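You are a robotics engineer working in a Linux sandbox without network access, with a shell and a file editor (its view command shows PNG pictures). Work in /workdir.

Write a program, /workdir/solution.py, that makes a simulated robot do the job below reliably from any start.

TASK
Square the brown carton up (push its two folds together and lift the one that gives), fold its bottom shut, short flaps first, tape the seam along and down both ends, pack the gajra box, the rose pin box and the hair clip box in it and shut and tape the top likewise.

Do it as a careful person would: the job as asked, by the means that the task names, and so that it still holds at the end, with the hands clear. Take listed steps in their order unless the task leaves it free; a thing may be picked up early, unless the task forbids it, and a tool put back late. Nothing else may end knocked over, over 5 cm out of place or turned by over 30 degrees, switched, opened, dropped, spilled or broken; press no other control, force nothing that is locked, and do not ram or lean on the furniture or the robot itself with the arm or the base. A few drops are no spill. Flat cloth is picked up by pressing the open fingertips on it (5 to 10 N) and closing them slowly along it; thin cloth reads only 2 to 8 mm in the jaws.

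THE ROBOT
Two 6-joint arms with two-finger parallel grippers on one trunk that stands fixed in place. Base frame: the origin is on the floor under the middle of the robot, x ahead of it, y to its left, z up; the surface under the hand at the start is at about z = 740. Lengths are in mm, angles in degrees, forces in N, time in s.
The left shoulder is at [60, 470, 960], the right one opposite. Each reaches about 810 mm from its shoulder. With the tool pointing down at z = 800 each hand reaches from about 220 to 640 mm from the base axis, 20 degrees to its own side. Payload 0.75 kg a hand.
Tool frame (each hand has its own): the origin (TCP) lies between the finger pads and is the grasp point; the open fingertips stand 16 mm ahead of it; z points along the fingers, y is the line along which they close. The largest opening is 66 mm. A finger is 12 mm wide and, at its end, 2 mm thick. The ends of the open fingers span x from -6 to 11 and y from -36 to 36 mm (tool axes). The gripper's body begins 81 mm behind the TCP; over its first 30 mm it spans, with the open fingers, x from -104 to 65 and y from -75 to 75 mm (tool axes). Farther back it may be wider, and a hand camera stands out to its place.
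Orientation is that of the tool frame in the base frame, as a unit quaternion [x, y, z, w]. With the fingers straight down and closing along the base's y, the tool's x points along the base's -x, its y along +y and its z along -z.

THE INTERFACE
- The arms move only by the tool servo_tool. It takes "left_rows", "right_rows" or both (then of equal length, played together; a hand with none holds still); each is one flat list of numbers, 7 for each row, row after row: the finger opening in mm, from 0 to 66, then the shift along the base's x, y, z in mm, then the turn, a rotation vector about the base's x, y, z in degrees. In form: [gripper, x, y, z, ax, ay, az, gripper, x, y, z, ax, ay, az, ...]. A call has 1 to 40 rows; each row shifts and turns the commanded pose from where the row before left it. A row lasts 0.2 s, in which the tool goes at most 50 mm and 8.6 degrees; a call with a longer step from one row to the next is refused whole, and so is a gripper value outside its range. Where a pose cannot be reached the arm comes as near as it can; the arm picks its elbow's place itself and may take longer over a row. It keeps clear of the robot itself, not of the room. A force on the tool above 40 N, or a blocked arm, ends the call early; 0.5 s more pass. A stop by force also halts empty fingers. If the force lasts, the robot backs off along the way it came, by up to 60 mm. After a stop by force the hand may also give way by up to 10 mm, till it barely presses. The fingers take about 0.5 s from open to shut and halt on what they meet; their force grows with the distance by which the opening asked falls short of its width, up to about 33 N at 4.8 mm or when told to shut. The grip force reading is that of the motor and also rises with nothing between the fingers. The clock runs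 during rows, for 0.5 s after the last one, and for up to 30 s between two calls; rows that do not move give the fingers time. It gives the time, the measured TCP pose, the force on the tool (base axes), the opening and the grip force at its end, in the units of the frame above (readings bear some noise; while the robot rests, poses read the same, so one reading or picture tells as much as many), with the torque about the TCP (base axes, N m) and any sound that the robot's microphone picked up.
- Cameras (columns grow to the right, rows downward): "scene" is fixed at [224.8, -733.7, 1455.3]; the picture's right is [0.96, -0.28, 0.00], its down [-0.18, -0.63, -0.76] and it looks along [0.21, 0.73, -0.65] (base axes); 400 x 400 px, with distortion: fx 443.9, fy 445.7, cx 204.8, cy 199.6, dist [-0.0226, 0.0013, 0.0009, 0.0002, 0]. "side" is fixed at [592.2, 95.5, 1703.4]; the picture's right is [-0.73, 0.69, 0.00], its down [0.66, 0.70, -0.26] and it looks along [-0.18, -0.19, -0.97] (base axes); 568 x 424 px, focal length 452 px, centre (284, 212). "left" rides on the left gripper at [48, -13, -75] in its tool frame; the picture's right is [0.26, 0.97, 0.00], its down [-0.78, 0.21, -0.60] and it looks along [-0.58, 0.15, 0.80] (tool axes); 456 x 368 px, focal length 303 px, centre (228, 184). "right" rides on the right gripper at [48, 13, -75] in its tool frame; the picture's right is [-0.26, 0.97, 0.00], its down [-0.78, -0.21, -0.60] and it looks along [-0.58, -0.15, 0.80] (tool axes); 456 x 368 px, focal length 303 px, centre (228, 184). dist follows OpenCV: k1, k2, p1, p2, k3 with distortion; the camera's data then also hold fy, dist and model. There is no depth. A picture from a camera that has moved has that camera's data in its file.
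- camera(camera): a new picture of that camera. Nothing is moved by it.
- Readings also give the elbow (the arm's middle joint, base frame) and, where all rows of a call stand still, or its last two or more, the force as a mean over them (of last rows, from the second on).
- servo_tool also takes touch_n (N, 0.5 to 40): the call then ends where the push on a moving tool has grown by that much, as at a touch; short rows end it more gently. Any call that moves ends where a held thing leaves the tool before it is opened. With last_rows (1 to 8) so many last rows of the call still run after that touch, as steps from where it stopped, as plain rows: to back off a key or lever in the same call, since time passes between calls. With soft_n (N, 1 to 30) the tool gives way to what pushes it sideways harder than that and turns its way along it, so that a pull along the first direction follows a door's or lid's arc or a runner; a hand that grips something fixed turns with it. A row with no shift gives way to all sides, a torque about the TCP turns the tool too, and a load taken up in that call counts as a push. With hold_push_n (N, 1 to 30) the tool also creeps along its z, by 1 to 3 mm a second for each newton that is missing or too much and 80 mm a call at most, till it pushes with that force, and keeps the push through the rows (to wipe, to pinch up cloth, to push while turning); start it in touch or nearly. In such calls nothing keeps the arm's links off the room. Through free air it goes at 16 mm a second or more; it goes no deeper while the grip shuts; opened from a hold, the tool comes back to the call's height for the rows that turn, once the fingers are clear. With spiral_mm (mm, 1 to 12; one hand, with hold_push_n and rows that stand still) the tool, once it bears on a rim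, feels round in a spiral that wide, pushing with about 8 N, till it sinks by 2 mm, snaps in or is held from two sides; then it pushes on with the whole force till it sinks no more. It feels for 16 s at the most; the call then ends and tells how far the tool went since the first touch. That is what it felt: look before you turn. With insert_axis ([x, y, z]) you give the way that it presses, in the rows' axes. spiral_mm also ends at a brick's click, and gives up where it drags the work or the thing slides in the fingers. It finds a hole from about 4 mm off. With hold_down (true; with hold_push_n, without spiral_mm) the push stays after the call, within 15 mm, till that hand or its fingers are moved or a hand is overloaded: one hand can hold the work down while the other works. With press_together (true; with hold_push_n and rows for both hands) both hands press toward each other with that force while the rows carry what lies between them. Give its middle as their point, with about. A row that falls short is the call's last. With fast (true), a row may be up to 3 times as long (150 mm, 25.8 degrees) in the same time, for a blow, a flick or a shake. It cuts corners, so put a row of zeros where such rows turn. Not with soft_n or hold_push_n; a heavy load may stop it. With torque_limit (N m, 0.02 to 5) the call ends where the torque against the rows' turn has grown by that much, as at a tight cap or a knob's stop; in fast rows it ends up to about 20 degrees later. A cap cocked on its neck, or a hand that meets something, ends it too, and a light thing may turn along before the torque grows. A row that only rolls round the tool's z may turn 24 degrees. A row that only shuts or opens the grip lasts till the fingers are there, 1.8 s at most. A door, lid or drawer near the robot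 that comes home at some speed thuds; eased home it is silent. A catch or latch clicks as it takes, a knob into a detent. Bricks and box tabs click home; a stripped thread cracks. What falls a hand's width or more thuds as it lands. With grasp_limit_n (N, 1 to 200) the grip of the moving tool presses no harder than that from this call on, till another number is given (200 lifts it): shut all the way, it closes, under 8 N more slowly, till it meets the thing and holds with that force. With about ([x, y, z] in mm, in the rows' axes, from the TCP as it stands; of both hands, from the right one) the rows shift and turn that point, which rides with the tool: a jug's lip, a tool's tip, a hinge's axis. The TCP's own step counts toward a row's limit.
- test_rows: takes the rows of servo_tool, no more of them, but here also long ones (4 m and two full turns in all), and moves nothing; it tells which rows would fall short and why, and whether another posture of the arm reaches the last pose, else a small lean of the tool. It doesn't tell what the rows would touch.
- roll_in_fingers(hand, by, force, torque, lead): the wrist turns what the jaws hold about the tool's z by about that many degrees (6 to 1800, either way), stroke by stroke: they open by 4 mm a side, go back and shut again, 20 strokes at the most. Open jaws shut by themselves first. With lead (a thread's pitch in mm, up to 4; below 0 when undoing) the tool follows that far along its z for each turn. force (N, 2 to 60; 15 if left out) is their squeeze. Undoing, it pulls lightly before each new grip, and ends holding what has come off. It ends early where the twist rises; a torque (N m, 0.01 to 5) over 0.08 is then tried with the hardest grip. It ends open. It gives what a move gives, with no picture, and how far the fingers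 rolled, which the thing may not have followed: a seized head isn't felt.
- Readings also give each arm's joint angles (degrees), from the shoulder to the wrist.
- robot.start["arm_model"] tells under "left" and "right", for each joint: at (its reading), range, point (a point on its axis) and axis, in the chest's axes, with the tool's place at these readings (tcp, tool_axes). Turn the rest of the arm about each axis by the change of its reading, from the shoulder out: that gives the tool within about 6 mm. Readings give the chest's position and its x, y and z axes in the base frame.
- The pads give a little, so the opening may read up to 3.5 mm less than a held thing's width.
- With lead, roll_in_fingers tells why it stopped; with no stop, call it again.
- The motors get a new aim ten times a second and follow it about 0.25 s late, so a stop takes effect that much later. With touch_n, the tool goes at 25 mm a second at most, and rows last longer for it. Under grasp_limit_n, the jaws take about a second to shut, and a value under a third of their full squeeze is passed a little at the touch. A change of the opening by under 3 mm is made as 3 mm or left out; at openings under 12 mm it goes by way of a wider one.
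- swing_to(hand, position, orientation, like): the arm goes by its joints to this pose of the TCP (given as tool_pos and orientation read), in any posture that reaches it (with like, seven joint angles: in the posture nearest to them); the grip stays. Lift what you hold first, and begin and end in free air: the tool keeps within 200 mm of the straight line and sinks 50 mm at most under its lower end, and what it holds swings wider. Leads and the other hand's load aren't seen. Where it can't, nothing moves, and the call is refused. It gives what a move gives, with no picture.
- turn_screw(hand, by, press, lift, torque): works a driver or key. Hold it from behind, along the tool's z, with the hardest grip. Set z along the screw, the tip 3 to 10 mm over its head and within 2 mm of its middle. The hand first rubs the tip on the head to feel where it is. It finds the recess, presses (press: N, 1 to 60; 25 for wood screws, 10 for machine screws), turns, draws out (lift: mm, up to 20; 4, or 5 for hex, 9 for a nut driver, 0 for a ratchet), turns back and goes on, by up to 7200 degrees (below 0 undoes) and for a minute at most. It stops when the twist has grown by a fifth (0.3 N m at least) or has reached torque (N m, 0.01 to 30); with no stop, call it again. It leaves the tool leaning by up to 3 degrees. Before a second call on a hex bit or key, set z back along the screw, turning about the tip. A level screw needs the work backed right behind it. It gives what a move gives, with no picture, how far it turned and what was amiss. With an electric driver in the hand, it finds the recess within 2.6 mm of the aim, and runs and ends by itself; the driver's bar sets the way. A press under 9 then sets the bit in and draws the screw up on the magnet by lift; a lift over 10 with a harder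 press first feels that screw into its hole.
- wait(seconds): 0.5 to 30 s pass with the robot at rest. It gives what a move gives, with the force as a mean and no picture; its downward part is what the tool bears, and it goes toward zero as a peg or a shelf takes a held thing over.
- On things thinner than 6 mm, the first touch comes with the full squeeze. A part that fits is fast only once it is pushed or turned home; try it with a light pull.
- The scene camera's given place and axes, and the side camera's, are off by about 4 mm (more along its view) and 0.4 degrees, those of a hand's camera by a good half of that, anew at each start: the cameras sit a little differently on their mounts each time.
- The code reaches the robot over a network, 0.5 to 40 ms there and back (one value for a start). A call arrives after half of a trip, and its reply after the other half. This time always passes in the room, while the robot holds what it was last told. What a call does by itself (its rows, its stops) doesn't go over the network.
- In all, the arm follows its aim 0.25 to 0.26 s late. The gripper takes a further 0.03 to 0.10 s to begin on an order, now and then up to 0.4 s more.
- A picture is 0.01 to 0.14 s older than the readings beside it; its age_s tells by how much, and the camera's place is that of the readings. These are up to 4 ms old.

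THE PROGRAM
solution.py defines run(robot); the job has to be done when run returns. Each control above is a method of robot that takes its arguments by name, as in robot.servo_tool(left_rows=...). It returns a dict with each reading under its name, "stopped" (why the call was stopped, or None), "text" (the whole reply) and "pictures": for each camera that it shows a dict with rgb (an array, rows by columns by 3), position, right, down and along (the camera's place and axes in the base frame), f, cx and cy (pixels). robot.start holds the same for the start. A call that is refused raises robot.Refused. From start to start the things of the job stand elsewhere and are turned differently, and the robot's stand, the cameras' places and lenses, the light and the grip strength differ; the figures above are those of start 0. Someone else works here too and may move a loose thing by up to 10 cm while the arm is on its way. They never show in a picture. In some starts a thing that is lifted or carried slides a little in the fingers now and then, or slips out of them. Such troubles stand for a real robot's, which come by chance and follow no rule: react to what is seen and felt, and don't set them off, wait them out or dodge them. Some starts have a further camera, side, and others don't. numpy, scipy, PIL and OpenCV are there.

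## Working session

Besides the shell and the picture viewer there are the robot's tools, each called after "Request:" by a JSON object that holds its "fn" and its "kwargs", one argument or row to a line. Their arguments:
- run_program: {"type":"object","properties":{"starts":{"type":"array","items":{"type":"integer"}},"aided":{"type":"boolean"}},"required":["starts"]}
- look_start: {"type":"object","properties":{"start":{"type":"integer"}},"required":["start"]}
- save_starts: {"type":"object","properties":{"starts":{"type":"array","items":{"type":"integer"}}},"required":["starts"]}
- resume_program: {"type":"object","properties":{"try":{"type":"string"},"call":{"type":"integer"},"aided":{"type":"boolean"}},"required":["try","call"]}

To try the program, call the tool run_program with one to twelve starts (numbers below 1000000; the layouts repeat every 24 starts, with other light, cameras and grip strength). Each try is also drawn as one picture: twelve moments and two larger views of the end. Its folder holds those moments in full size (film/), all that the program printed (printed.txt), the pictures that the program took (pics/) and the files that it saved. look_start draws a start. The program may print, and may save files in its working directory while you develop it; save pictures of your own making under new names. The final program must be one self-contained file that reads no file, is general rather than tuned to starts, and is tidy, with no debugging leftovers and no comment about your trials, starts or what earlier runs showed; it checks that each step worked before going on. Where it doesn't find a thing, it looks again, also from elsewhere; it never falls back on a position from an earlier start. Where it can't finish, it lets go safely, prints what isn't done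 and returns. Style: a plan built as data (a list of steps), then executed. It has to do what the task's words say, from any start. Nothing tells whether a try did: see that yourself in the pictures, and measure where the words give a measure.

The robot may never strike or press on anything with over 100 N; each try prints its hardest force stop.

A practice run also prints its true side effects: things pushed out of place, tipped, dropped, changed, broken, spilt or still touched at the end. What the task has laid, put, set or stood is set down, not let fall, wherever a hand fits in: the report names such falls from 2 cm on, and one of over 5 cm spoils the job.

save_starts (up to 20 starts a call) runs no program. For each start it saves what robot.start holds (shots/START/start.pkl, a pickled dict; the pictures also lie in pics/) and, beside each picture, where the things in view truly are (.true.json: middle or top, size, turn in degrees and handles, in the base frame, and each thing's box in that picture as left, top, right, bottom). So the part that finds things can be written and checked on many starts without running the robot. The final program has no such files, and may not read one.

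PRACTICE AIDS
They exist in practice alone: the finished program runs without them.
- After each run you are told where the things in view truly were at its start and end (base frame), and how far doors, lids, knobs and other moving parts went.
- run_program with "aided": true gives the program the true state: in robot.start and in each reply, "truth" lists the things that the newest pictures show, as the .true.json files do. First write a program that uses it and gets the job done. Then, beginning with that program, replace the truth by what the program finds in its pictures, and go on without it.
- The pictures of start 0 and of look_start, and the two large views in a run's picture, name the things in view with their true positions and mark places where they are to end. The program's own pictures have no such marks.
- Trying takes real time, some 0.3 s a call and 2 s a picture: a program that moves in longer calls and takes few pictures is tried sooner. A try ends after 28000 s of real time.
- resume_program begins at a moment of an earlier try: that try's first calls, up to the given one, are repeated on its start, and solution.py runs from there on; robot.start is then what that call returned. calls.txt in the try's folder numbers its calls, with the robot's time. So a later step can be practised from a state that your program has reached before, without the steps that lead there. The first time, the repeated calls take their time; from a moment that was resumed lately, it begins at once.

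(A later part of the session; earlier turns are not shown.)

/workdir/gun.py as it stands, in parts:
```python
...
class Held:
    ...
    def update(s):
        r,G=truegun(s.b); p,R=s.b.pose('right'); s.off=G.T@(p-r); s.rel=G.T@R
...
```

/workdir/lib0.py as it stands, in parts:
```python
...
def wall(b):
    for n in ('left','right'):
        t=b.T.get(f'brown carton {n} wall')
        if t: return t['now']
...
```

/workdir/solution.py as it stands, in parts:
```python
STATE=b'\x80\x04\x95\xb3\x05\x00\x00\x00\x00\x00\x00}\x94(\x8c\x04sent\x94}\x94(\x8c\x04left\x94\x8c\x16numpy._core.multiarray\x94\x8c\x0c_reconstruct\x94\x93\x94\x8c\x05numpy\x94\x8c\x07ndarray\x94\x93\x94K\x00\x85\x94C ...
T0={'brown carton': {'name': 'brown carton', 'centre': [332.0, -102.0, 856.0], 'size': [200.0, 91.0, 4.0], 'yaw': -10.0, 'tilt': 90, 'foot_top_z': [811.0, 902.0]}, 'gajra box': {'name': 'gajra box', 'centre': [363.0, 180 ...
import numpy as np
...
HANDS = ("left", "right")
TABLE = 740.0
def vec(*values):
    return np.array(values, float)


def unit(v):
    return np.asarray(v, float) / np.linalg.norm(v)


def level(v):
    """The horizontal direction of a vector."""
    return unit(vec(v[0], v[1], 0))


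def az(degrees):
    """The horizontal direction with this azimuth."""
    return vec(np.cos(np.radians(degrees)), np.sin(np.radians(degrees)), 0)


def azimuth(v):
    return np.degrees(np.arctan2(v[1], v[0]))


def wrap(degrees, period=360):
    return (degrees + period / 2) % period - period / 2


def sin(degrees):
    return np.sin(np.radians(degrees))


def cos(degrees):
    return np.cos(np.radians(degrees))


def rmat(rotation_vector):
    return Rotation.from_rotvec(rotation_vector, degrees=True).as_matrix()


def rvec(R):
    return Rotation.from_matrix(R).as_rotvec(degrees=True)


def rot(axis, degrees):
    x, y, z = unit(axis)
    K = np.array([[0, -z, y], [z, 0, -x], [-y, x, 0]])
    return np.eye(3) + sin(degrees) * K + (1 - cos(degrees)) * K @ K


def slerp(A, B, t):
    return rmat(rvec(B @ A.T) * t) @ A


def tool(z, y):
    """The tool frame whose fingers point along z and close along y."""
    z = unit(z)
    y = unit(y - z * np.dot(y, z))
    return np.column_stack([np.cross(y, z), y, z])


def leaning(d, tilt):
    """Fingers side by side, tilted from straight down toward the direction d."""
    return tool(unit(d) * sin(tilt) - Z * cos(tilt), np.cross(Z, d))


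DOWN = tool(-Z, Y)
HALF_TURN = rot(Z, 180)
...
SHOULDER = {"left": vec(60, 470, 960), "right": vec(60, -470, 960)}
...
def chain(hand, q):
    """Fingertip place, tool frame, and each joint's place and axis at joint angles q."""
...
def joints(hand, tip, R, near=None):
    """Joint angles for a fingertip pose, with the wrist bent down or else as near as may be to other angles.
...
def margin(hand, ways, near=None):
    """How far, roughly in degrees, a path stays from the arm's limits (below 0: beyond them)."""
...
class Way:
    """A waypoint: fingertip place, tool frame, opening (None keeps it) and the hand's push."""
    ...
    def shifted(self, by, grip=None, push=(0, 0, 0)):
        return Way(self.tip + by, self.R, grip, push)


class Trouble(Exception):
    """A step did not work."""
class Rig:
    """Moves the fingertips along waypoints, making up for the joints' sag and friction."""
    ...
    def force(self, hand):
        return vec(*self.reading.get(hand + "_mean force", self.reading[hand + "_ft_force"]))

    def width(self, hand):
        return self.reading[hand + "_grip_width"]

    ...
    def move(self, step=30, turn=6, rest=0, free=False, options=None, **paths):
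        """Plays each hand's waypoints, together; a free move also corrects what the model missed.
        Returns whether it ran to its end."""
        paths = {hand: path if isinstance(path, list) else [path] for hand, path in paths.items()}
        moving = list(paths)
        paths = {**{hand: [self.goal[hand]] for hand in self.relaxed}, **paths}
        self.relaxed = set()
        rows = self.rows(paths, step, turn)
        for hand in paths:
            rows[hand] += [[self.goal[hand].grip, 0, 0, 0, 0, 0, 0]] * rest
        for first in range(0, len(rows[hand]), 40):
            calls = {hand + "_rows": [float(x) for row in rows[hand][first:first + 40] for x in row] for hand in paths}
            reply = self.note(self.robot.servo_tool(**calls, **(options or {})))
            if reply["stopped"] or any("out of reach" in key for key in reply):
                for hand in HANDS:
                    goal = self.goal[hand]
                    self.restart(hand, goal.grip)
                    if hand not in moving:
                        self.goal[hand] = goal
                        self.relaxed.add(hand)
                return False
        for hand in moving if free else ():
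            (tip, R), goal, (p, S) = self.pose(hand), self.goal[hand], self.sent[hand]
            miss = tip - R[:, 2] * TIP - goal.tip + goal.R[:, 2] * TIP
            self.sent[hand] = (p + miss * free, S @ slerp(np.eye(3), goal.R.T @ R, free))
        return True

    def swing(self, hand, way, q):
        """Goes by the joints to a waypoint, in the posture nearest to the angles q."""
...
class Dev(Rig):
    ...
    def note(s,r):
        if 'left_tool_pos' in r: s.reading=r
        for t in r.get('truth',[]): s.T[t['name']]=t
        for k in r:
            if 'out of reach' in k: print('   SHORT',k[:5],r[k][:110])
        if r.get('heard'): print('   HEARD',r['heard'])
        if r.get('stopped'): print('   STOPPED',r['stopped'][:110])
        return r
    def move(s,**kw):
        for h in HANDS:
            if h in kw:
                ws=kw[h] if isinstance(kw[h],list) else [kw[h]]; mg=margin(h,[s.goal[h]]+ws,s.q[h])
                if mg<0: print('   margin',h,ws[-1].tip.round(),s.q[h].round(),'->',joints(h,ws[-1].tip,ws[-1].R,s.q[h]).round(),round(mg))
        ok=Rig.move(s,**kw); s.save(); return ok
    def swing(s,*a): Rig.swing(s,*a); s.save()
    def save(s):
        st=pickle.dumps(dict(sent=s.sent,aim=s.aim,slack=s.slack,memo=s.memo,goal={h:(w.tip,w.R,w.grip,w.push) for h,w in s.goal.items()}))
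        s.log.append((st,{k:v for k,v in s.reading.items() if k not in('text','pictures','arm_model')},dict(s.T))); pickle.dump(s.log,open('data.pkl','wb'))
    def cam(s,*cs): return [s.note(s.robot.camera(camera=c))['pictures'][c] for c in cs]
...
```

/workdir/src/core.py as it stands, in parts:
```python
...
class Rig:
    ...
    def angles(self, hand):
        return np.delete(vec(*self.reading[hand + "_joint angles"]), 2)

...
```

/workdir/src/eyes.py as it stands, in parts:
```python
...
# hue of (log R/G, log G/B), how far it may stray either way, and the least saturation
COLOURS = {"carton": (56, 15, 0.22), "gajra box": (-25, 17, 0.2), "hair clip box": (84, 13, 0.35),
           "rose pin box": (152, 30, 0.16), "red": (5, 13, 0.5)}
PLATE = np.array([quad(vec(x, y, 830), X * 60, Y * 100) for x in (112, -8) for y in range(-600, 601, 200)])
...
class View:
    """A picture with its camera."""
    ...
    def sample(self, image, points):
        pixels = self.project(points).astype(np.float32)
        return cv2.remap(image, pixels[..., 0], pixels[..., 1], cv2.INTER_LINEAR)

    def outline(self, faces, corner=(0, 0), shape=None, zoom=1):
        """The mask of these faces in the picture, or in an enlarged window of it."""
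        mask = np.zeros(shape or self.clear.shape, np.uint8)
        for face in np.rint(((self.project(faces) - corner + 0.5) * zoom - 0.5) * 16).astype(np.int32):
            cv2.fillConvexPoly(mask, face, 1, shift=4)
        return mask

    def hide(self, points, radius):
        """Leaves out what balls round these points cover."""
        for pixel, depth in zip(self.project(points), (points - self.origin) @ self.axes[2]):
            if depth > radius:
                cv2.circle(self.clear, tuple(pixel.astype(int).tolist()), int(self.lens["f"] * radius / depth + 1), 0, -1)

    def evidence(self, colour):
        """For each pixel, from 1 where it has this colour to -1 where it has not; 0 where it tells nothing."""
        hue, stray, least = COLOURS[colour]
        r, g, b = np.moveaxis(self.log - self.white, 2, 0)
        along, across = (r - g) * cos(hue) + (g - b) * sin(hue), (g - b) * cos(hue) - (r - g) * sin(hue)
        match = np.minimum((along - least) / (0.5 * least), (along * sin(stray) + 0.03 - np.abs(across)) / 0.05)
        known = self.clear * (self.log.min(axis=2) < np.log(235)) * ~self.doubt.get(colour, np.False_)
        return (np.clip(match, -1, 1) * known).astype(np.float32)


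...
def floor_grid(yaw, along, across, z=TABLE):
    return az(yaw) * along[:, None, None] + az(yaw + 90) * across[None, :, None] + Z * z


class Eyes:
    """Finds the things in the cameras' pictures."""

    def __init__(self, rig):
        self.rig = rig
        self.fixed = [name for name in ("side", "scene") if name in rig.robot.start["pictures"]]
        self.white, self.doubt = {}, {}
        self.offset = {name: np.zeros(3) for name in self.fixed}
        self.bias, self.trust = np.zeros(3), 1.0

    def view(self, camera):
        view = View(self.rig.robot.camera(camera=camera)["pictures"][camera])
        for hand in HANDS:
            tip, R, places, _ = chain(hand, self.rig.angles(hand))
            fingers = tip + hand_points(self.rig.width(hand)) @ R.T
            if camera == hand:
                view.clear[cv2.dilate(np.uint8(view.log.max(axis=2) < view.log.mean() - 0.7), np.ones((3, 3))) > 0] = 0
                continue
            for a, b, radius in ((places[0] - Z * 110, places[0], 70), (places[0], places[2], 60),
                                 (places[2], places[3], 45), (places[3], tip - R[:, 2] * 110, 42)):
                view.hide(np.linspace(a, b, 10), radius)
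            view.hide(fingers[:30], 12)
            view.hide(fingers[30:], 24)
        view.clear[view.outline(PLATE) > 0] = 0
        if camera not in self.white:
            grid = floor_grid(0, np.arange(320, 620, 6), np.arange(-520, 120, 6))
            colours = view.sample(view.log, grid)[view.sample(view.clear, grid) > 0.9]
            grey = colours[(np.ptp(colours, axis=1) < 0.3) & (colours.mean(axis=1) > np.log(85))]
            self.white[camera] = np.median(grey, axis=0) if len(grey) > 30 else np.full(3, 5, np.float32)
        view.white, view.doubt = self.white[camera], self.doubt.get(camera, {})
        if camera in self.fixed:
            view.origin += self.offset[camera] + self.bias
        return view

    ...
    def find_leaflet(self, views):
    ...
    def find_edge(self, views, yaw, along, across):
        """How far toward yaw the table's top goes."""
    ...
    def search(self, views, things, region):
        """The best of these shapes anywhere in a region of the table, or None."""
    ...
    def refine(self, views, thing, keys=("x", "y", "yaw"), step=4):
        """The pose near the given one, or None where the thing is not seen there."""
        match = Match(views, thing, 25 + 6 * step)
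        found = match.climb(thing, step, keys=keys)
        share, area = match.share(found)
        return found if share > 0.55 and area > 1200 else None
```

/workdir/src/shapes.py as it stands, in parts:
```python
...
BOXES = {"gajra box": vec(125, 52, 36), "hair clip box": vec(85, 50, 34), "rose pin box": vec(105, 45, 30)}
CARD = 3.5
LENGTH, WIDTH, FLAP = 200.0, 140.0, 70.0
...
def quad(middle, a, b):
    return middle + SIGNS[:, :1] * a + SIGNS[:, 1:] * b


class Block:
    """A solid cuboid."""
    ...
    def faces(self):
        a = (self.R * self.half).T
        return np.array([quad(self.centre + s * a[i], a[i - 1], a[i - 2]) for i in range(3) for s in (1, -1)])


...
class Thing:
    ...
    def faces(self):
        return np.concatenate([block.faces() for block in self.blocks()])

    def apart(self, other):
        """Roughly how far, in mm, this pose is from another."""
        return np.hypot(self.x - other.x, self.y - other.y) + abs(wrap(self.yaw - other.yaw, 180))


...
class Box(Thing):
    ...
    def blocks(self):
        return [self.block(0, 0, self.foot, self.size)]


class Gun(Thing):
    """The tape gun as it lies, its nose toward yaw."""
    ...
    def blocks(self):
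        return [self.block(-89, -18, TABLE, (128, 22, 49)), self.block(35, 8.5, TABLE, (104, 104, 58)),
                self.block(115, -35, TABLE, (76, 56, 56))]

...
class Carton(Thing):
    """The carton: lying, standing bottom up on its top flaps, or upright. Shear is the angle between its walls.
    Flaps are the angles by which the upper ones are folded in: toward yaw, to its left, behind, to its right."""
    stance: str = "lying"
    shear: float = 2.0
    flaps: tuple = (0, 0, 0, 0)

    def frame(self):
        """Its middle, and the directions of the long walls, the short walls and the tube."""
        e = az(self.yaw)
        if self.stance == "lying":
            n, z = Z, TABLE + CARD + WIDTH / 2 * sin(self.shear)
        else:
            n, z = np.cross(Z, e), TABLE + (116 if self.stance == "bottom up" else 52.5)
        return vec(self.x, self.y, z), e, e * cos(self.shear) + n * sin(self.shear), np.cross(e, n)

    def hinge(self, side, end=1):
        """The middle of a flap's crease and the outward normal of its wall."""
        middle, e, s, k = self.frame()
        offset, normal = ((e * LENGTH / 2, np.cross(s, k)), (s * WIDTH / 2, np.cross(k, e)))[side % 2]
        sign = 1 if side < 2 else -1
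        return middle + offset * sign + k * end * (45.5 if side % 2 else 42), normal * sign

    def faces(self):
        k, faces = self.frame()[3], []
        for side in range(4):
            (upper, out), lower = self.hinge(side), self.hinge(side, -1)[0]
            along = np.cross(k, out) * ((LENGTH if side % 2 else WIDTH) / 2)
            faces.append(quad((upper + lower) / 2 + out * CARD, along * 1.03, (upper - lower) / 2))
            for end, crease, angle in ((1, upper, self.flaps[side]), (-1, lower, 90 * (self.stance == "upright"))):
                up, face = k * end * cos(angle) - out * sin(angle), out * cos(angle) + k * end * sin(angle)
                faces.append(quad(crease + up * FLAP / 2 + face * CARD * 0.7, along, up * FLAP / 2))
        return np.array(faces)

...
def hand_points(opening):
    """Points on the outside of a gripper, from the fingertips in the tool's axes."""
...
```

```bash
cd /workdir; python3 - <<'E'
s=open('src/shapes.py').read()
s=s.replace('''    Flaps are the angles by which the upper ones are folded in: toward yaw, to its left, behind, to its right."""
    stance: str = "lying"
    shear: float = 2.0
    flaps: tuple = (0, 0, 0, 0)
''','''    Standing, its yaw points to the robot, and the last four tell how far the upper flaps are folded in."""
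    stance: str = "lying"
    shear: float = 2.0
    near: float = 0.0
    right: float = 0.0
    far: float = 0.0
    left: float = 0.0
''').replace('''        offset, normal = ((e * LENGTH / 2, np.cross(s, k)), (s * WIDTH / 2, np.cross(k, e)))[side % 2]
        sign = 1 if side < 2 else -1
        return middle + offset * sign + k * end * (45.5 if side % 2 else 42), normal * sign
''','''        sign = 1 if side in ("near", "right") else -1
        if side in SHORT:
            return middle + e * sign * LENGTH / 2 + k * end * 42, np.cross(s, k) * sign
        return middle + s * sign * WIDTH / 2 + k * end * 45.5, np.cross(k, e) * sign
''').replace("for side in range(4):","for side in SIDES:").replace("((LENGTH if side % 2 else WIDTH) / 2)","(WIDTH if side in SHORT else LENGTH) / 2").replace("self.flaps[side]","getattr(self, side)")
s=s.replace('''SIGNS =''','''SIDES, SHORT = ("near", "right", "far", "left"), ("near", "far")
SIGNS =''')
open('src/shapes.py','w').write(s)
E
cat > src/moves.py <<'E'

# ---------------------------------------------------------------- planning free moves


def clearance(ways, blocks, opening=None, load=None):
    """The least distance of a hand, and of the points it carries, from some blocks."""
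    points = []
    for way in ways:
        opening = opening if way.grip is None else way.grip
        local = hand_points(opening or 0) if load is None else np.r_[hand_points(opening or 0), load]
        points.append(way.tip + local @ way.R.T)
    return min([block.distance(np.concatenate(points)).min() for block in blocks], default=np.inf)


def choose(hand, options, blocks=()):
    """Of (cost, waypoints, result) options, the result that best keeps off the arm's limits and the blocks."""
    best = (-np.inf, None)
    for cost, ways, result in sorted(options, key=lambda option: option[0]):
        if 24 - cost <= best[0]:
            break
        room = min(clearance(ways, blocks), 12)
        play = min(margin(hand, ways), 12) if room > 0 else 0
        if play > 0 and play + room - cost > best[0]:
            best = (play + room - cost, result)
    return best[1]


def joint_path(hand, stops):
    """Joint angles in small steps through these postures."""
    path = []
    for a, b in zip(stops, stops[1:]):
        count = 1 + int(np.abs((b - a) / vec(4, 5, 5, 7, 7, 7)).max())
        path += [a + (b - a) * t for t in np.arange(1, count + 1) / count]
    return path


def route(hand, first, last, blocks, opening, load=None):
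    """Postures to pass between two postures so as to keep clear of the blocks."""
    def lifted(q, height):
        tip, R = chain(hand, q)[:2]
        return joints(hand, tip + Z * height, R, q)

    def room(path):
        return clearance([Way(*chain(hand, q)[:2]) for q in path], blocks, opening, load)

    enough, best = min(25, room([first, last]) - 3), (-np.inf, None)
    for up, over, back in sorted(product((0, 50, 110, 180), (0, 50, 110, 180), (0, 15, 35)),
                                 key=lambda option: option[0] + option[1] + 6 * option[2]):
        a, b = lifted(first, up), lifted(last, over)
        stops = [first, a, (a + b) / 2 - vec(0, back, 0, 0, 0, 0), b, last]
        if all(np.all(np.abs(q - stop)[3:] < 45) and q[4] < 122 for q, stop in ((a, first), (b, last))):
            best = max(best, (room(joint_path(hand, stops)), stops), key=lambda option: option[0])
        if best[0] >= enough:
            break
    return best[1]


def box_grip(box, tilt=0, along=0, side=0, depth=20):
    """The fingertips' pose for holding a box across its width."""
    return Way(box.at(along, 0, box.foot + box.size[2] - depth), rot(az(box.yaw), side) @ leaning(az(box.yaw), tilt))


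def carried(way, frame):
    """A function that gives the waypoint for other places of a frame (origin, axes) that is fixed to the hand."""
    tip, R = frame[1].T @ (way.tip - frame[0]), frame[1].T @ way.R
    return lambda origin, axes, **more: Way(origin + axes @ tip, axes @ R, **more)


def wall_frame(carton):
    """The frame of the long wall by which the carton is stood up and carried."""
    (hinge, out), k = carton.hinge("right"), carton.frame()[3]
    return hinge, np.column_stack([np.cross(out, k), out, k])


def gun_axes(t, lean):
    """The axes of the gun hanging nose down, leaning toward the direction t in which it travels."""
    nose, flank = -Z * cos(lean) - t * sin(lean), np.cross(Z, t)
    return np.column_stack([nose, np.cross(flank, nose), flank])
E
cat > src/job.py <<'E'

# ---------------------------------------------------------------- the job

SEAM_YAW, FOLD_YAW = 162.0, 150.0


class Job:
    def __init__(self, robot):
        self.rig = Rig(robot)
        self.eyes = Eyes(self.rig)
        self.carton = self.gun = self.leaflet = None
        self.boxes, self.packed, self.furniture, self.rests = {}, [], [], {}
        self.front = self.edge = self.gun_grip = None

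    # ------------------------------------------------------------ moving

    def obstacles(self, *without):
        things = [self.carton, self.gun, self.leaflet, *self.boxes.values()]
        return self.furniture + [block for thing in things if thing and not any(thing is other for other in without)
                                 for block in thing.blocks()]

    def must(self, **move):
        if not self.rig.move(**move):
            raise Trouble(f"a move ended early ({self.rig.reading['stopped'] or 'out of reach'})")

    def go(self, hand, way, without=(), load=None, posture=None):
        """Takes a hand through free air to a waypoint, round what is known to be in the way."""
        rig = self.rig
        opening = rig.goal[hand].grip if way.grip is None else way.grip
        first, last = rig.q[hand], joints(hand, way.tip, way.R, posture)
        stops = route(hand, first, last, self.obstacles(*without), opening, load)
        if min(abs(q[4]) for q in joint_path(hand, stops)) < 9:
            for before, q in zip(stops, stops[1:]):
                if np.abs(q - before).max() > 1:
                    rig.swing(hand, Way(*chain(hand, q)[:2], push=way.push), q)
            ways = []
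        else:
            ways = [Way(*chain(hand, q)[:2], opening, way.push) for q in joint_path(hand, stops)]
        self.must(**{hand: ways + [Way(way.tip, way.R, opening, way.push)]}, step=45, turn=8, rest=1, free=0.7)

    def rest(self, *hands):
        for hand in hands or HANDS:
            if np.linalg.norm(self.rig.goal[hand].tip - self.rests[hand].tip) > 20:
                self.go(hand, self.rests[hand])

    def back_off(self, hand, distance, opening=None):
        self.rig.shift(hand, -self.rig.goal[hand].R[:, 2] * distance, opening, step=15)

    def pinch(self, hand):
        self.rig.grip(hand, 0)
        if not 1 < self.rig.width(hand) < 9:
            raise Trouble("the fingers did not get the card")

    def pick(self, hand, options, what, *without):
        found = choose(hand, options, self.obstacles(*without))
        if found is None:
            raise Trouble(f"the {hand} hand cannot get at {what}")
        return found

    # ------------------------------------------------------------ looking

    def find_box(self, name, views=None):
        views = views or self.eyes.views()
        found = self.eyes.search(views, [Box(0, 0, yaw, name, BOXES[name]) for yaw in (0, 45, 90, 135)],
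                                 ((190, 800), (-480, 330)))
        if not found:
            raise Trouble(f"the {name} is not to be seen")
        self.boxes[name] = found
        return found

    def find_gun(self, views=None):
        views = views or self.eyes.views()
        guesses = [Gun(*(az(yaw) * along)[:2], yaw) for yaw in (-20, 20) for along in (-35, 60)]
        found = self.eyes.search(views, guesses, ((200, 700), (-690, -280)))
        if not found:
            raise Trouble("the tape gun is not to be seen")
        self.gun = found
        return found

    def find_carton(self, *keys, **changes):
        """Fits the carton near where it should be."""
        found = self.eyes.refine(self.eyes.views(), replace(self.carton, **changes), ("x", "y", "yaw") + keys, 12)
        if not found:
            raise Trouble("the carton is not where it should be")
        self.carton = found
        return found

    def survey(self):
        for hand in HANDS:
            self.rests[hand] = self.eyes.out_of_view(hand)
            self.go(hand, self.rests[hand])
        eyes, views = self.eyes, self.eyes.views()
        self.leaflet = eyes.find_leaflet(views)
        self.carton = eyes.search(views, [Carton(0, 0, yaw) for yaw in (-120, -90, -60)], ((250, 560), (-420, 60)))
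        if not self.carton:
            raise Trouble("the flat carton is not to be seen")
        self.carton.yaw = wrap(self.carton.yaw + 90, 180) - 90
        eyes.settle(views, self.carton)
        self.find_gun(views)
        leftmost = max(self.find_box(name, views).y for name in BOXES)
        self.edge = eyes.find_edge(views, 90, np.arange(leftmost + 20, 360, 2), np.arange(-760, -320, 5))
        self.front = -eyes.find_edge(views, 180, np.arange(-350, -170, 2), np.arange(20, 760, 5) - self.edge)
        self.furniture = [Block((self.front + 400, self.edge - 600, TABLE - 50), np.eye(3), (800, 1200, 100)),
                          Block((20, 0, 780), np.eye(3), (300, 1200, 100))]

    # ------------------------------------------------------------ where the work is done

    def squeeze_spot(self):
        x = min(max(410, self.front + 100), self.leaflet.x - 140)
        return Carton(x, min(self.gun.y + 305, self.edge - 385), -90)

    def fold_spot(self):
        y = min(max(-165, self.gun.y + 265), self.edge - 275)
        return Carton(min(max(370, self.front + 105), self.leaflet.x - 160), y, FOLD_YAW, "bottom up", 90)

    def seam_spot(self):
        x = min(max(350, self.front + 108), self.leaflet.x - 175)
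        return Carton(x, min(-25, self.edge - 185), SEAM_YAW, "bottom up", 90)

    def work_area(self):
        flat, seam = self.squeeze_spot(), self.seam_spot()
        return [self.carton.block(0, 0, TABLE, (360, 250, 50)), flat.block(0, 0, TABLE, (360, 250, 50)),
                flat.block(-235, 0, TABLE, (140, 110, 50)), seam.block(0, 0, TABLE, (250, 190, 50))]

    # ------------------------------------------------------------ the small boxes

    def grips(self, box, depth):
        for turn, tilt, along, side in product((0, 180), (0, 15, 30, 42, -15), (0, -15), (0, -10, 10)):
            turned = replace(box, yaw=box.yaw + turn)
            way = box_grip(turned, tilt, along, side, depth)
            yield (abs(tilt) / 8 + abs(along) / 4 + abs(side) / 2, [way.shifted(Z * 50, 66), way.shifted(0, 66)],
                   (turned, dict(tilt=tilt, along=along, side=side, depth=depth)))

    def pull_closer(self, box):
        """Drags a box that cannot be gripped where it lies toward the left shoulder."""
        top = box.at(z=TABLE + box.size[2])
        options = []
        for heading, tilt in product(range(60, 200, 15), (30, 42)):
            moved = replace(box, x=box.x + 70 * cos(heading), y=box.y + 70 * sin(heading))
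            way = Way(top + az(heading) * 8, leaning(level(top - SHOULDER["left"]), tilt), 24, -Z * 5)
            ways = [way.shifted(Z * 40, 24), way, way.shifted(az(heading) * 70, 24, way.push + az(heading) * 2)]
            if self.is_free(moved, self.obstacles(box)[2:], 3):
                options.append((abs(wrap(heading - azimuth(SHOULDER["left"] - top))) / 5, ways, ways))
        ways = self.pick("left", options, "the " + box.name, box)
        self.go("left", ways[0])
        self.must(left=ways[1:] + [ways[2].shifted(Z * 50)], step=8)

    def take_box(self, hand, name, choices):
        """Grips and lifts a box. Returns it, turned as the grip takes it, and the grip."""
        for attempt in range(5):
            box = self.find_box(name)
            found = choose(hand, choices(box), self.obstacles(box))
            if not found:
                self.pull_closer(box)
                self.rest("left")
                continue
            turned, grip = found
            self.go(hand, box_grip(turned, **grip).shifted(Z * 45, 66))
            seen = self.eyes.close_look(hand, turned)
            if not seen:
                self.rest(hand)
                continue
            way = box_grip(seen, **grip)
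            self.must(**{hand: [way.shifted(Z * 35), way]}, step=8, rest=1)
            self.rig.move(**{hand: way.shifted(0, 0)}, rest=7, options={"grasp_limit_n": 9})
            if abs(self.rig.width(hand) - box.size[1]) < 7:
                self.must(**{hand: way.shifted(Z * 55)}, step=10)
                return seen, {**grip, "side": 0}
            self.must(**{hand: [way.shifted(0, 66)] * 3 + [way.shifted(Z * 55)]}, step=10)
            self.rest(hand)
        raise Trouble(f"the {name} could not be gripped")

    def load(self, box, grip):
        way = box_grip(box, **grip)
        return (box.faces().reshape(-1, 3) - way.tip) @ way.R

    def put_box(self, hand, box, grip):
        way = box_grip(box, **grip)
        self.go(hand, way.shifted(Z * 50), [self.boxes[box.name]], self.load(box, grip))
        self.must(**{hand: way.shifted(-Z)}, step=8, rest=1)
        self.release(hand, 66)
        self.must(**{hand: way.shifted(Z * 55)}, step=12)
        self.boxes[box.name] = box

    def release(self, hand, opening):
        self.rig.move(**{hand: self.rig.goal[hand].shifted(0, opening)}, rest=3, options={"grasp_limit_n": 200})

    def is_free(self, box, blocks, gap):
        rim = np.array([box.at(a * box.size[0] / 2, b * box.size[1] / 2, TABLE + 4)
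                        for a in np.linspace(-1, 1, 7) for b in (-1, 1)])
        return (rim[:, 0].min() > self.front + 4 and rim[:, 1].max() < self.edge - 4
                and all(block.distance(rim).min() > gap for block in blocks))

    def parking(self, box, grip):
        """A place for a box at the table's left edge, out of the way of the work."""
        others = self.obstacles(self.boxes[box.name])[2:]
        area, options = self.work_area(), []
        for x, inward, yaw in product(np.arange(30, 480, 10), (32, 40, 55, 70, 100, 130), range(0, 360, 30)):
            spot = replace(box, x=self.front + x, y=self.edge - inward, yaw=yaw)
            if self.is_free(spot, area, 0) and self.is_free(spot, others, 14):
                way = box_grip(spot, **grip)
                options.append((x / 20 + inward / 6, [way.shifted(Z * 50, 66), way.shifted(0, 66)], spot))
        return choose("left", options, self.obstacles(self.boxes[box.name]))

    def clear_table(self):
        """Moves the boxes that lie where the carton will be worked on."""
        for attempt in range(6):
            in_the_way = [box for box in self.boxes.values()
                          if min(block.distance(box.faces().reshape(-1, 3)).min() for block in self.work_area()) < -4]
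            if not in_the_way:
                return self.rest("left")
            name = min(in_the_way, key=lambda box: box.x).name
            box, grip = self.take_box("left", name, lambda box: self.grips(box, 20))
            self.put_box("left", self.parking(box, grip) or box, grip)
            self.rest("left")
        raise Trouble("there is no room for the boxes")

    # ------------------------------------------------------------ squaring up

    def slide_flat(self):
        """Drags the flat carton under both hands to where its folds can be reached."""
        goal = self.squeeze_spot()
        for attempt in range(4):
            carton = self.find_carton()
            if carton.apart(goal) < 14:
                return
            paths = {}
            for hand, along in (("left", -110), ("right", 100)):
                a, b = (c.at(along, 0, TABLE + 7) for c in (carton, goal))
                options = []
                for tilt, turn in product((0, 15, 30, 42), (0, -30, 30)):
                    way = Way(a, leaning(rot(Z, turn) @ level(a - SHOULDER[hand]), tilt), 0, -Z * 9)
                    pull = way.push + unit(b - a + 1e-3) * 3
                    ways = [way.shifted(Z * 40, 0), way, way.shifted(0, 0, pull), way.shifted(b - a, 0, pull),
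                            way.shifted(b - a, 0, way.push), way.shifted(b - a + Z * 40, 0)]
                    options.append((tilt / 10 + abs(turn) / 15, ways, ways))
                paths[hand] = self.pick(hand, options, "the flat carton", carton)
                self.go(hand, paths[hand][0])
            self.must(**{hand: path[1:] for hand, path in paths.items()}, step=7)
            self.carton = goal
            self.rest()
        raise Trouble("the flat carton does not slide into place")

    def squeeze_open(self):
        """Holds the left fold, pushes the right fold toward it and lifts it past square."""
        carton = self.find_carton()
        _, e, _, k = carton.frame()
        fold = carton.at(-170)

        def stop(angle, force, roll, pitch):
            R = rot(e, pitch) @ rot(k, np.interp(angle, (30, 100), (28, 42))) @ tool(-Z, -e * roll)
            return Way(fold - e * 3, R, 0, e * force - Z * 3)

        def lifter(angle, force):
            corner = fold + e * (204 + WIDTH * cos(angle)) + Z * (3 + WIDTH * sin(angle))
            tip = corner + e * np.interp(angle, (0, 20), (3, 12)) - Z * np.interp(angle, (0, 8, 20), (-2, 4, 20))
            return Way(tip, rot(k, -5) @ tool(-Z, k), 40, -e * force)

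        roll, pitch = self.pick("left", [(abs(pitch) / 5, [stop(0, 0, roll, pitch).shifted(Z * z - e * 12) for z in (60, 5)],
                                         (roll, pitch)) for roll in (1, -1) for pitch in (0, 8, 16)], "the fold", carton)
        first = {"left": stop(0, 0, roll, pitch).shifted(-e * 14, 0), "right": lifter(0, 0).shifted(e * 14, 40)}
        for hand in HANDS:
            self.go(hand, first[hand].shifted(Z * 50, first[hand].grip))
        self.must(**first, step=8)
        arc = ((0, 0), (0, 12), (3, 24), (10, 27), (20, 24), (32, 14), (45, 8), (60, 6), (75, 6), (88, 6), (100, 6))
        self.must(left=[stop(*step, roll, pitch) for step in arc], right=[lifter(*step) for step in arc], step=4, rest=8)
        back = (85, 70, 55, 40)
        self.must(right=[lifter(angle, 0) for angle in back] + [lifter(40, 0).shifted(e * 15 + Z * 70)],
                  left=[stop(100, 0, roll, pitch)] * 4 + [stop(60, 0, roll, pitch).shifted(Z * 60 - e * 50)], step=7)
        self.carton = replace(carton, shear=55)
        self.carton.x, self.carton.y, _ = fold + e * (100 + WIDTH / 2 * cos(55))
        self.rest()
        if self.find_carton("shear").shear < 35:
            raise Trouble("the carton did not open")

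    def stand_up(self):
        """Pinches the upper wall through the open end and turns the carton up onto its top flaps."""
        carton = self.find_carton("shear")
        hinge, axes = wall_frame(carton)
        e, _, k = axes.T
        spot = self.fold_spot()
        goal = Carton(spot.x + 10, min(-120, self.edge - 260), -90, "bottom up", carton.shear + 6)
        end, end_axes = wall_frame(goal)
        options = []
        for along, turn, roll in product((0, -25, -50), (0, -12, -24, 12), (1, -1)):
            R = tool(rot(Z, turn) @ -k, Z * roll)
            held = Way(hinge + e * along - k * 6 + Z * CARD / 2, R)
            ways = [Way(held.tip - R[:, 2] * back, rot(np.cross(Z, R[:, 2]), tilt) @ R, 62)
                    for back, tilt in ((108, 24), (62, 17), (0, 6))]
            pose = carried(held, (hinge, axes))
            middle, last = carton.frame()[0], goal.frame()[0]
            for f, height in ((0, 25), (0.2, 62), (0.45, 45), (0.75, 35), (1, 18), (1, 0)):
                A = slerp(axes, end_axes, f)
                centre = middle + (last - middle) * min(1, f / 0.45) + Z * height
                ways.append(pose(centre + A @ axes.T @ (hinge - middle) * vec(1, 1, 1), A))
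            ways[-1].tip[2] = ways[-2].tip[2] - 18
            options.append((abs(along) / 12 + abs(turn) / 6, ways, ways))
        ways = self.pick("right", options, "the carton's open end", carton)
        self.go("right", ways[0])
        self.must(right=ways[1:3], step=10, rest=1)
        self.pinch("right")
        self.must(right=ways[3:], step=10, turn=4, rest=2)
        self.carton = goal

    def bend_square(self):
        """While the right hand holds a long wall, the left one pushes the carton past square, so that it stays so."""
        for reach in (134, 141, 147):
            carton = self.find_carton("shear")
            if carton.shear > 85:
                break
            hinge, axes = wall_frame(carton)
            e, n, _ = axes.T
            corner = (hinge - e * LENGTH / 2) * vec(1, 1, 0) + Z * 868
            options = []
            for turn, tilt in product((0, -15, 15, -30), (50, 42, 58)):
                R, ways = leaning(rot(Z, turn) @ e, tilt), []
                for angle in np.linspace(carton.shear, reach, 6):
                    s = e * cos(angle) + n * sin(angle)
                    out = np.cross(Z, s)
                    ways.append(Way(corner - s * 90 + out * (CARD + 4), R, 0, -out * 4))
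                ways = [ways[0].shifted(-e * 45, 0)] + ways
                options.append((abs(turn) / 10 + abs(tilt - 50) / 4, ways, ways))
            ways = self.pick("left", options, "the short wall", carton)
            self.go("left", ways[0])
            self.must(left=ways[1:], step=5, rest=10)
            self.must(left=[way.shifted(0) for way in ways[-2::-1]], step=10)
            self.carton = replace(carton, shear=88)
            self.carton.x, self.carton.y, _ = hinge - (e * cos(88) + n * sin(88)) * WIDTH / 2
            self.rest("left")
        if abs(self.find_carton("shear").shear - 90) > 8:
            raise Trouble("the carton does not stay square")
        self.carry(spot := self.fold_spot(), self.rig.goal["right"])

    def carry(self, goal, held, lift=14):
        """Takes the pinched carton to a place, either way round, and lets go."""
        pose, options = carried(held, (self.carton.at(), rot(Z, self.carton.yaw))), []
        for turn in wrap(goal.yaw - self.carton.yaw + vec(0, 180)):
            ways = [pose(self.carton.at() + (goal.at() - self.carton.at()) * f + Z * lift,
                         rot(Z, self.carton.yaw + turn * f)) for f in np.linspace(0, 1, 5)]
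            ways.append(ways[-1].shifted(-Z * (lift + 1)))
            options.append((abs(turn) / 10, ways, ways))
        self.must(right=self.pick("right", options, "the carton's next place", self.carton), step=10, turn=4, rest=1)
        self.release("right", 45)
        self.back_off("right", 100)
        self.carton = replace(self.carton, x=goal.x, y=goal.y, yaw=goal.yaw)

    def bring_to(self, goal):
        """Pinches the right long flap from above and slides the carton to a place."""
        for attempt in range(3):
            carton = self.find_carton()
            if carton.apart(goal) < 15:
                return
            hinge, out = carton.hinge("right")
            options = []
            for roll in (1, -1):
                way = Way(hinge + out * CARD / 2 + Z * 22, tool(-Z, out * roll), 45)
                last = carried(way, (carton.at(), rot(Z, carton.yaw)))(goal.at(), rot(Z, goal.yaw))
                options.append((0, [way.shifted(Z * 70, 45), way, last], way))
            way = self.pick("right", options, "the long flap", carton)
            self.go("right", way.shifted(Z * 70, 45))
            self.must(right=way, step=12)
            self.pinch("right")
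            self.carry(goal, way, 4 if self.packed else 12)
            self.rest("right")
        raise Trouble("the carton does not get to its place")

    # ------------------------------------------------------------ the flaps

    def fold_short_flaps(self):
        self.rest()
        for side in SHORT:
            self.fold_short_flap(side)

    def fold_short_flap(self, side):
        """Bends the flap in by its top, then opens the fingers so that the outer one presses it past flat."""
        carton = self.find_carton()
        hinge, out = carton.hinge(side)
        axis = np.cross(out, Z)

        def at(R, angle, radius, tilt, gap, opening=None):
            bent, tilted, share = rot(axis, angle), rot(axis, tilt), min(angle / 30, 1)
            tip = hinge - R[:, 0] * 22 + bent @ (Z * radius + out * CARD) - tilted @ out * gap / 2 - Z * 5 * share
            return Way(tip, tilted @ R, gap if opening is None else opening, -Z * 4 * share)

        bending = [(angle, 42, angle, CARD, 0) for angle in (15, 30, 45, 55)]
        pressing = [(57, 42, 53, 14), (60, 42, 50, 18), (63, 42, 43, 26), (66, 41, 35, 34), (69, 40, 27, 46),
                    (90, 37, 22, 46), (100, 35, 10, 46), (110, 35, 0, 46), (120, 38, 0, 46), (132, 44, 0, 46)]
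        leaving = [(90, 36, 0, 46), (50, 75, 0, 46), (20, 115, 0, 46)]
        rolls = [tool(-Z, out * roll) for roll in (1, -1)]
        R = self.pick("right", [(0, [at(R, *step) for step in bending + pressing + leaving], R) for R in rolls],
                      "a short flap", carton)
        start = at(R, 0, 42, 0, CARD, 55)
        self.go("right", start.shifted(Z * 50, 55))
        self.must(right=start, step=12)
        self.pinch("right")
        self.rig.move(right=[at(R, *step) for step in bending], step=4, turn=4, rest=1)
        self.must(right=[at(R, *step) for step in pressing], step=4, turn=4, rest=15)
        self.must(right=[at(R, *step).shifted(0) for step in leaving], step=10)
        setattr(self.carton, side, 70)
        self.rest("right")

    def shut_long_flaps(self):
        """The right hand holds the short flaps down while the left one bends its long flap over them. Then the right
        hand pushes the other one shut, and the left one ends up holding both."""
        rig = self.rig
        self.bring_to(replace(self.seam_spot(), stance=self.carton.stance))
        carton = self.carton
        hinge, o = carton.hinge("left")
        t, middle = az(carton.yaw), carton.at(z=hinge[2])
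        R = tool(-Z * cos(60) - t * sin(60), o)

        def side(angle, opening=0, back=0):
            bent, share = rot(np.cross(o, Z), angle), np.clip(angle / 30, 0, 1)
            tip = hinge + bent @ (t * 62 + Z * 32 + o * CARD / 2 - R[:, 2] * back) - Z * 3 * share
            return Way(tip, bent @ R, opening, -Z * 3 * share)

        def pusher(angle, force=0, off=0):
            normal = -o * cos(angle) + Z * sin(angle)
            tip = middle - o * WIDTH / 2 + t * 5 + (Z * cos(angle) + o * sin(angle)) * 50 + normal * (7 + off)
            return Way(tip, leaning(o, 35), 30, -normal * force)

        def straddle(height, across, force):
            return Way(middle + t * 78 + Z * (4 + height) + o * across, leaning(-t, 28), 66, -Z * force)

        presser = Way(middle - o * 10 - Z * 20, leaning(o, 15) @ HALF_TURN, 66)
        above = presser.shifted(-presser.R[:, 2] * 105, 66)
        self.go("right", above)
        self.go("left", side(carton.left, 44, 68))
        self.must(right=presser, left=side(carton.left, 44), step=10, rest=1)
        self.pinch("left")
        self.must(left=[side(angle) for angle in np.arange(carton.left, 46, 10)] + [side(54)], step=5, turn=4, rest=1)
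        self.must(right=[above.shifted(Z * 15), pusher(0, 0, 40).shifted(Z * 60, 30)], step=15, turn=8)
        self.must(right=[pusher(0, 0, 25)] + [pusher(angle, 5) for angle in (0, 15, 30, 45, 62)], step=6, rest=2)
        rig.move(left=side(50, 22), rest=2)
        self.must(left=side(48, 22, 70), step=12)
        self.must(right=[pusher(angle, 6) for angle in (75, 93)], step=6, rest=2)
        self.must(left=[rig.goal["left"].shifted(Z * 50), straddle(85, 18, 0).shifted(t * 30, 66), straddle(65, 18, 0)])
        self.must(left=[straddle(35, 16, 3), straddle(15, 6, 6), straddle(0, 0, 10), straddle(0, 0, 15)], step=6, rest=2)
        self.must(right=[pusher(93, 0, 40).shifted(-o * 20), pusher(93, 0, 90).shifted(-o * 130)], step=15)
        self.carton = replace(carton, near=90, far=90, left=90, right=90)
        self.rest("right")
        self.find_carton()

    # ------------------------------------------------------------ the tape

    def gun_load(self):
        points = np.concatenate([block.faces().reshape(-1, 3) for block in self.gun.blocks()])
        return (points - self.gun_grip.tip) @ self.gun_grip.R

    def take_gun(self):
        """Grips the handle from above, the hand's small camera toward the nose."""
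        for attempt in range(3):
            gun = self.find_gun()
            tip, R = gun.at(-43, -18, TABLE + 3), rot(Z, gun.yaw) @ DOWN @ HALF_TURN
            roll = joints("right", tip, R)[5]
            way = self.gun_grip = Way(tip, R @ rot(Z, np.clip(roll, -167, 167) - roll), 55)
            self.go("right", way.shifted(Z * 70, 55))
            self.must(right=way, step=10, rest=1)
            self.rig.grip("right", 0, 5)
            if 15 < self.rig.width("right") < 27:
                self.gun.yaw = azimuth(way.R[:, 0])
                self.gun.x, self.gun.y, _ = way.tip + rot(Z, self.gun.yaw) @ vec(43, 18, 0)
                return self.must(right=way.shifted(Z * 130, push=Z * 3.3), step=10, rest=1)
            self.release("right", 55)
            self.back_off("right", 80)
            self.rest("right")
        raise Trouble("the tape gun could not be gripped")

    def put_gun(self):
        way = self.gun_grip
        self.go("right", way.shifted(Z * 110, 0, Z * 3.3), [self.gun], self.gun_load())
        self.must(right=[way.shifted(Z * 25, 0, Z * 3.3), way.shifted(0, 0)], step=8, rest=2)
        self.release("right", 55)
        self.back_off("right", 80)
        self.rest("right")

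    def tape(self):
        """Tacks the seam, moves the holding hand aside, and then runs one strip up, along and down."""
        rig, carton = self.rig, self.carton
        hinge, o = carton.hinge("left")
        t, top = az(carton.yaw), carton.at(z=hinge[2] + CARD)
        self.take_gun()
        grip = Way(vec(-190, 33, -24), rot(X, -8) @ rot(Y, -3) @ DOWN @ HALF_TURN)

        def roller(along, height, lean):
            G = gun_axes(t, lean)
            return Way(top + t * along + Z * height + G @ grip.tip, G @ grip.R, 0, Z * 3.3)

        def stroke(*steps):
            self.must(right=[roller(*step) for step in steps], step=5, turn=3, rest=1)
            return rig.reading.get("heard", "").count("rip")

        ready = roller(-70, 55, 15)
        self.go("right", ready, [self.gun], self.gun_load(), posture=vec(35, 15, 80, -100, -45, 100))
        self.eyes.views()
        stroke((-70, -3, 15)); self.eyes.views()
        stroke((-10, -3, 20), (-10, 50, 20), (-70, 55, 10))
        self.must(left=rig.goal["left"].shifted(Z * 50 + t * 20), step=12)
        hold = Way(top + o * 52, leaning(-o, 52), 50, -Z * 12)
        self.go("left", hold.shifted(Z * 40 + o * 15, 50))
        self.must(left=hold, step=6, rest=2)
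        self.must(right=[roller(-140, 45, -15), roller(-140, -46, -22)], step=10, turn=4, rest=1); self.eyes.views()
        stroke((-110, -46, -22), (-82, -48, -22)); self.eyes.views()
        stroke((-82, -25, -20), (-86, -5, -15)); self.eyes.views()
        stroke((-96, 12, -10), (-102, 22, -5), (-92, 20, 5), (-88, -3, 12)); self.eyes.views()
        stroke((-10, -3, 25), (80, -3, 40), (97, 0, 50)); self.eyes.views()
        stroke((112, 14, 58), (126, 12, 65), (126, -12, 67), (95, -15, 67)); self.eyes.views()
        stroke((92, -35, 67), (92, -50, 67)); self.eyes.views()
        stroke((95, -48, 45), (98, -46, 36), (140, -35, 42), (140, 50, 42), (40, 70, 25))
        self.must(left=hold.shifted(Z * 60 + o * 30), step=12)
        self.put_gun()
        self.rest("left")

    # ------------------------------------------------------------ turning over and packing

    def push_aside(self):
        """Pushes the shut carton to the right, where both hands get at its long walls."""
        for attempt in range(4):
            carton = self.find_carton()
            distance = carton.y - self.fold_spot().y
            if distance < 20:
                return
            o = carton.hinge("left")[1]
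            way = Way(carton.at(z=850) + o * 78, leaning(-o, 50), 66)
            ways = [way.shifted(o * 25, 66), way.shifted(-Y * distance, 66)]
            self.go("left", ways[0])
            self.must(left=[way, ways[1], ways[1].shifted(o * 30)], step=6)
            self.carton.y -= distance
            self.rest("left")
        raise Trouble("the carton does not slide")

    def turn_over(self):
        """Clamps the long walls between both hands and rolls the carton over."""
        carton, goal = self.find_carton(), self.fold_spot()
        o, middle, height = carton.hinge("left")[1], carton.at(z=829), 826
        shift = (goal.at() - carton.at()) * vec(1, 0, 0)
        best = (-np.inf, None)
        for way_round, rolls in product((1, -1), product((1, -1), repeat=2)):
            paths = {}
            for hand, side, roll in zip(HANDS, (1, -1), rolls):
                def at(gap, force, z, angle, f=0):
                    tip = (middle + shift * f + o * side * (WIDTH / 2 + CARD + gap)) * vec(1, 1, 0) + Z * z
                    return Way(tip, rot(o, angle * way_round) @ tool(-o * side, Z * roll), 22, -o * side * force)
                paths[hand] = ([at(22, 0, 829, 0), at(0, 8, 829, 0), at(0, 8, 865, 0)]
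                               + [at(0, 8, 895, angle, angle / 180) for angle in range(20, 161, 20)]
                               + [at(0, 8, 865, 180, 1), at(0, 8, height, 180, 1), at(25, 0, height, 180, 1)])
            best = max(best, (min(margin(hand, paths[hand]) for hand in HANDS), paths), key=lambda option: option[0])
        paths = best[1]
        for hand in HANDS:
            self.go(hand, paths[hand][0])
        self.must(**{hand: path[1] for hand, path in paths.items()}, step=4, rest=3)
        self.must(**{hand: path[2:-1] for hand, path in paths.items()}, step=8, turn=5, rest=2)
        self.must(**{hand: path[-1] for hand, path in paths.items()}, step=3, rest=1)
        self.carton = Carton(goal.x, carton.y, carton.yaw, "upright", 90)
        self.rest()
        self.find_carton()

    def open_flap(self):
        """Bends the left long flap outward to make room for the hand, holding the opposite wall."""
        self.bring_to(replace(self.fold_spot(), stance="upright", yaw=SEAM_YAW))
        carton = self.carton
        hinge, out = carton.hinge("right")
        options = [(0, [way.shifted(Z * 100, 45), way], way)
                   for way in (Way(hinge + out * CARD / 2 - Z * 8, tool(-Z, out * roll), 45) for roll in (1, -1))]
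        hold = self.pick("right", options, "the long wall", carton)
        hinge, o = carton.hinge("left")
        options = []
        for turn, tilt in product((0, 15, 30, -15), (35, 45, 25)):
            R = leaning(rot(Z, turn) @ -o, tilt)
            ways = [Way(hinge + o * across + Z * height, R, 0, push) for across, height, push in
                    ((-15, 95, 0 * Z), (-25, 50, 0 * Z), (5, 42, o * 2), (30, 28, o * 2 - Z * 2), (42, 5, -Z * 4),
                     (42, -18, -Z * 4))]
            options.append((abs(turn) / 10 + abs(tilt - 35) / 5, ways, ways))
        ways = self.pick("left", options, "the long flap", carton)
        self.go("right", hold.shifted(Z * 100, 45))
        self.must(right=hold, step=12)
        self.pinch("right")
        self.go("left", ways[0])
        self.must(left=ways[1:], step=5, rest=15)
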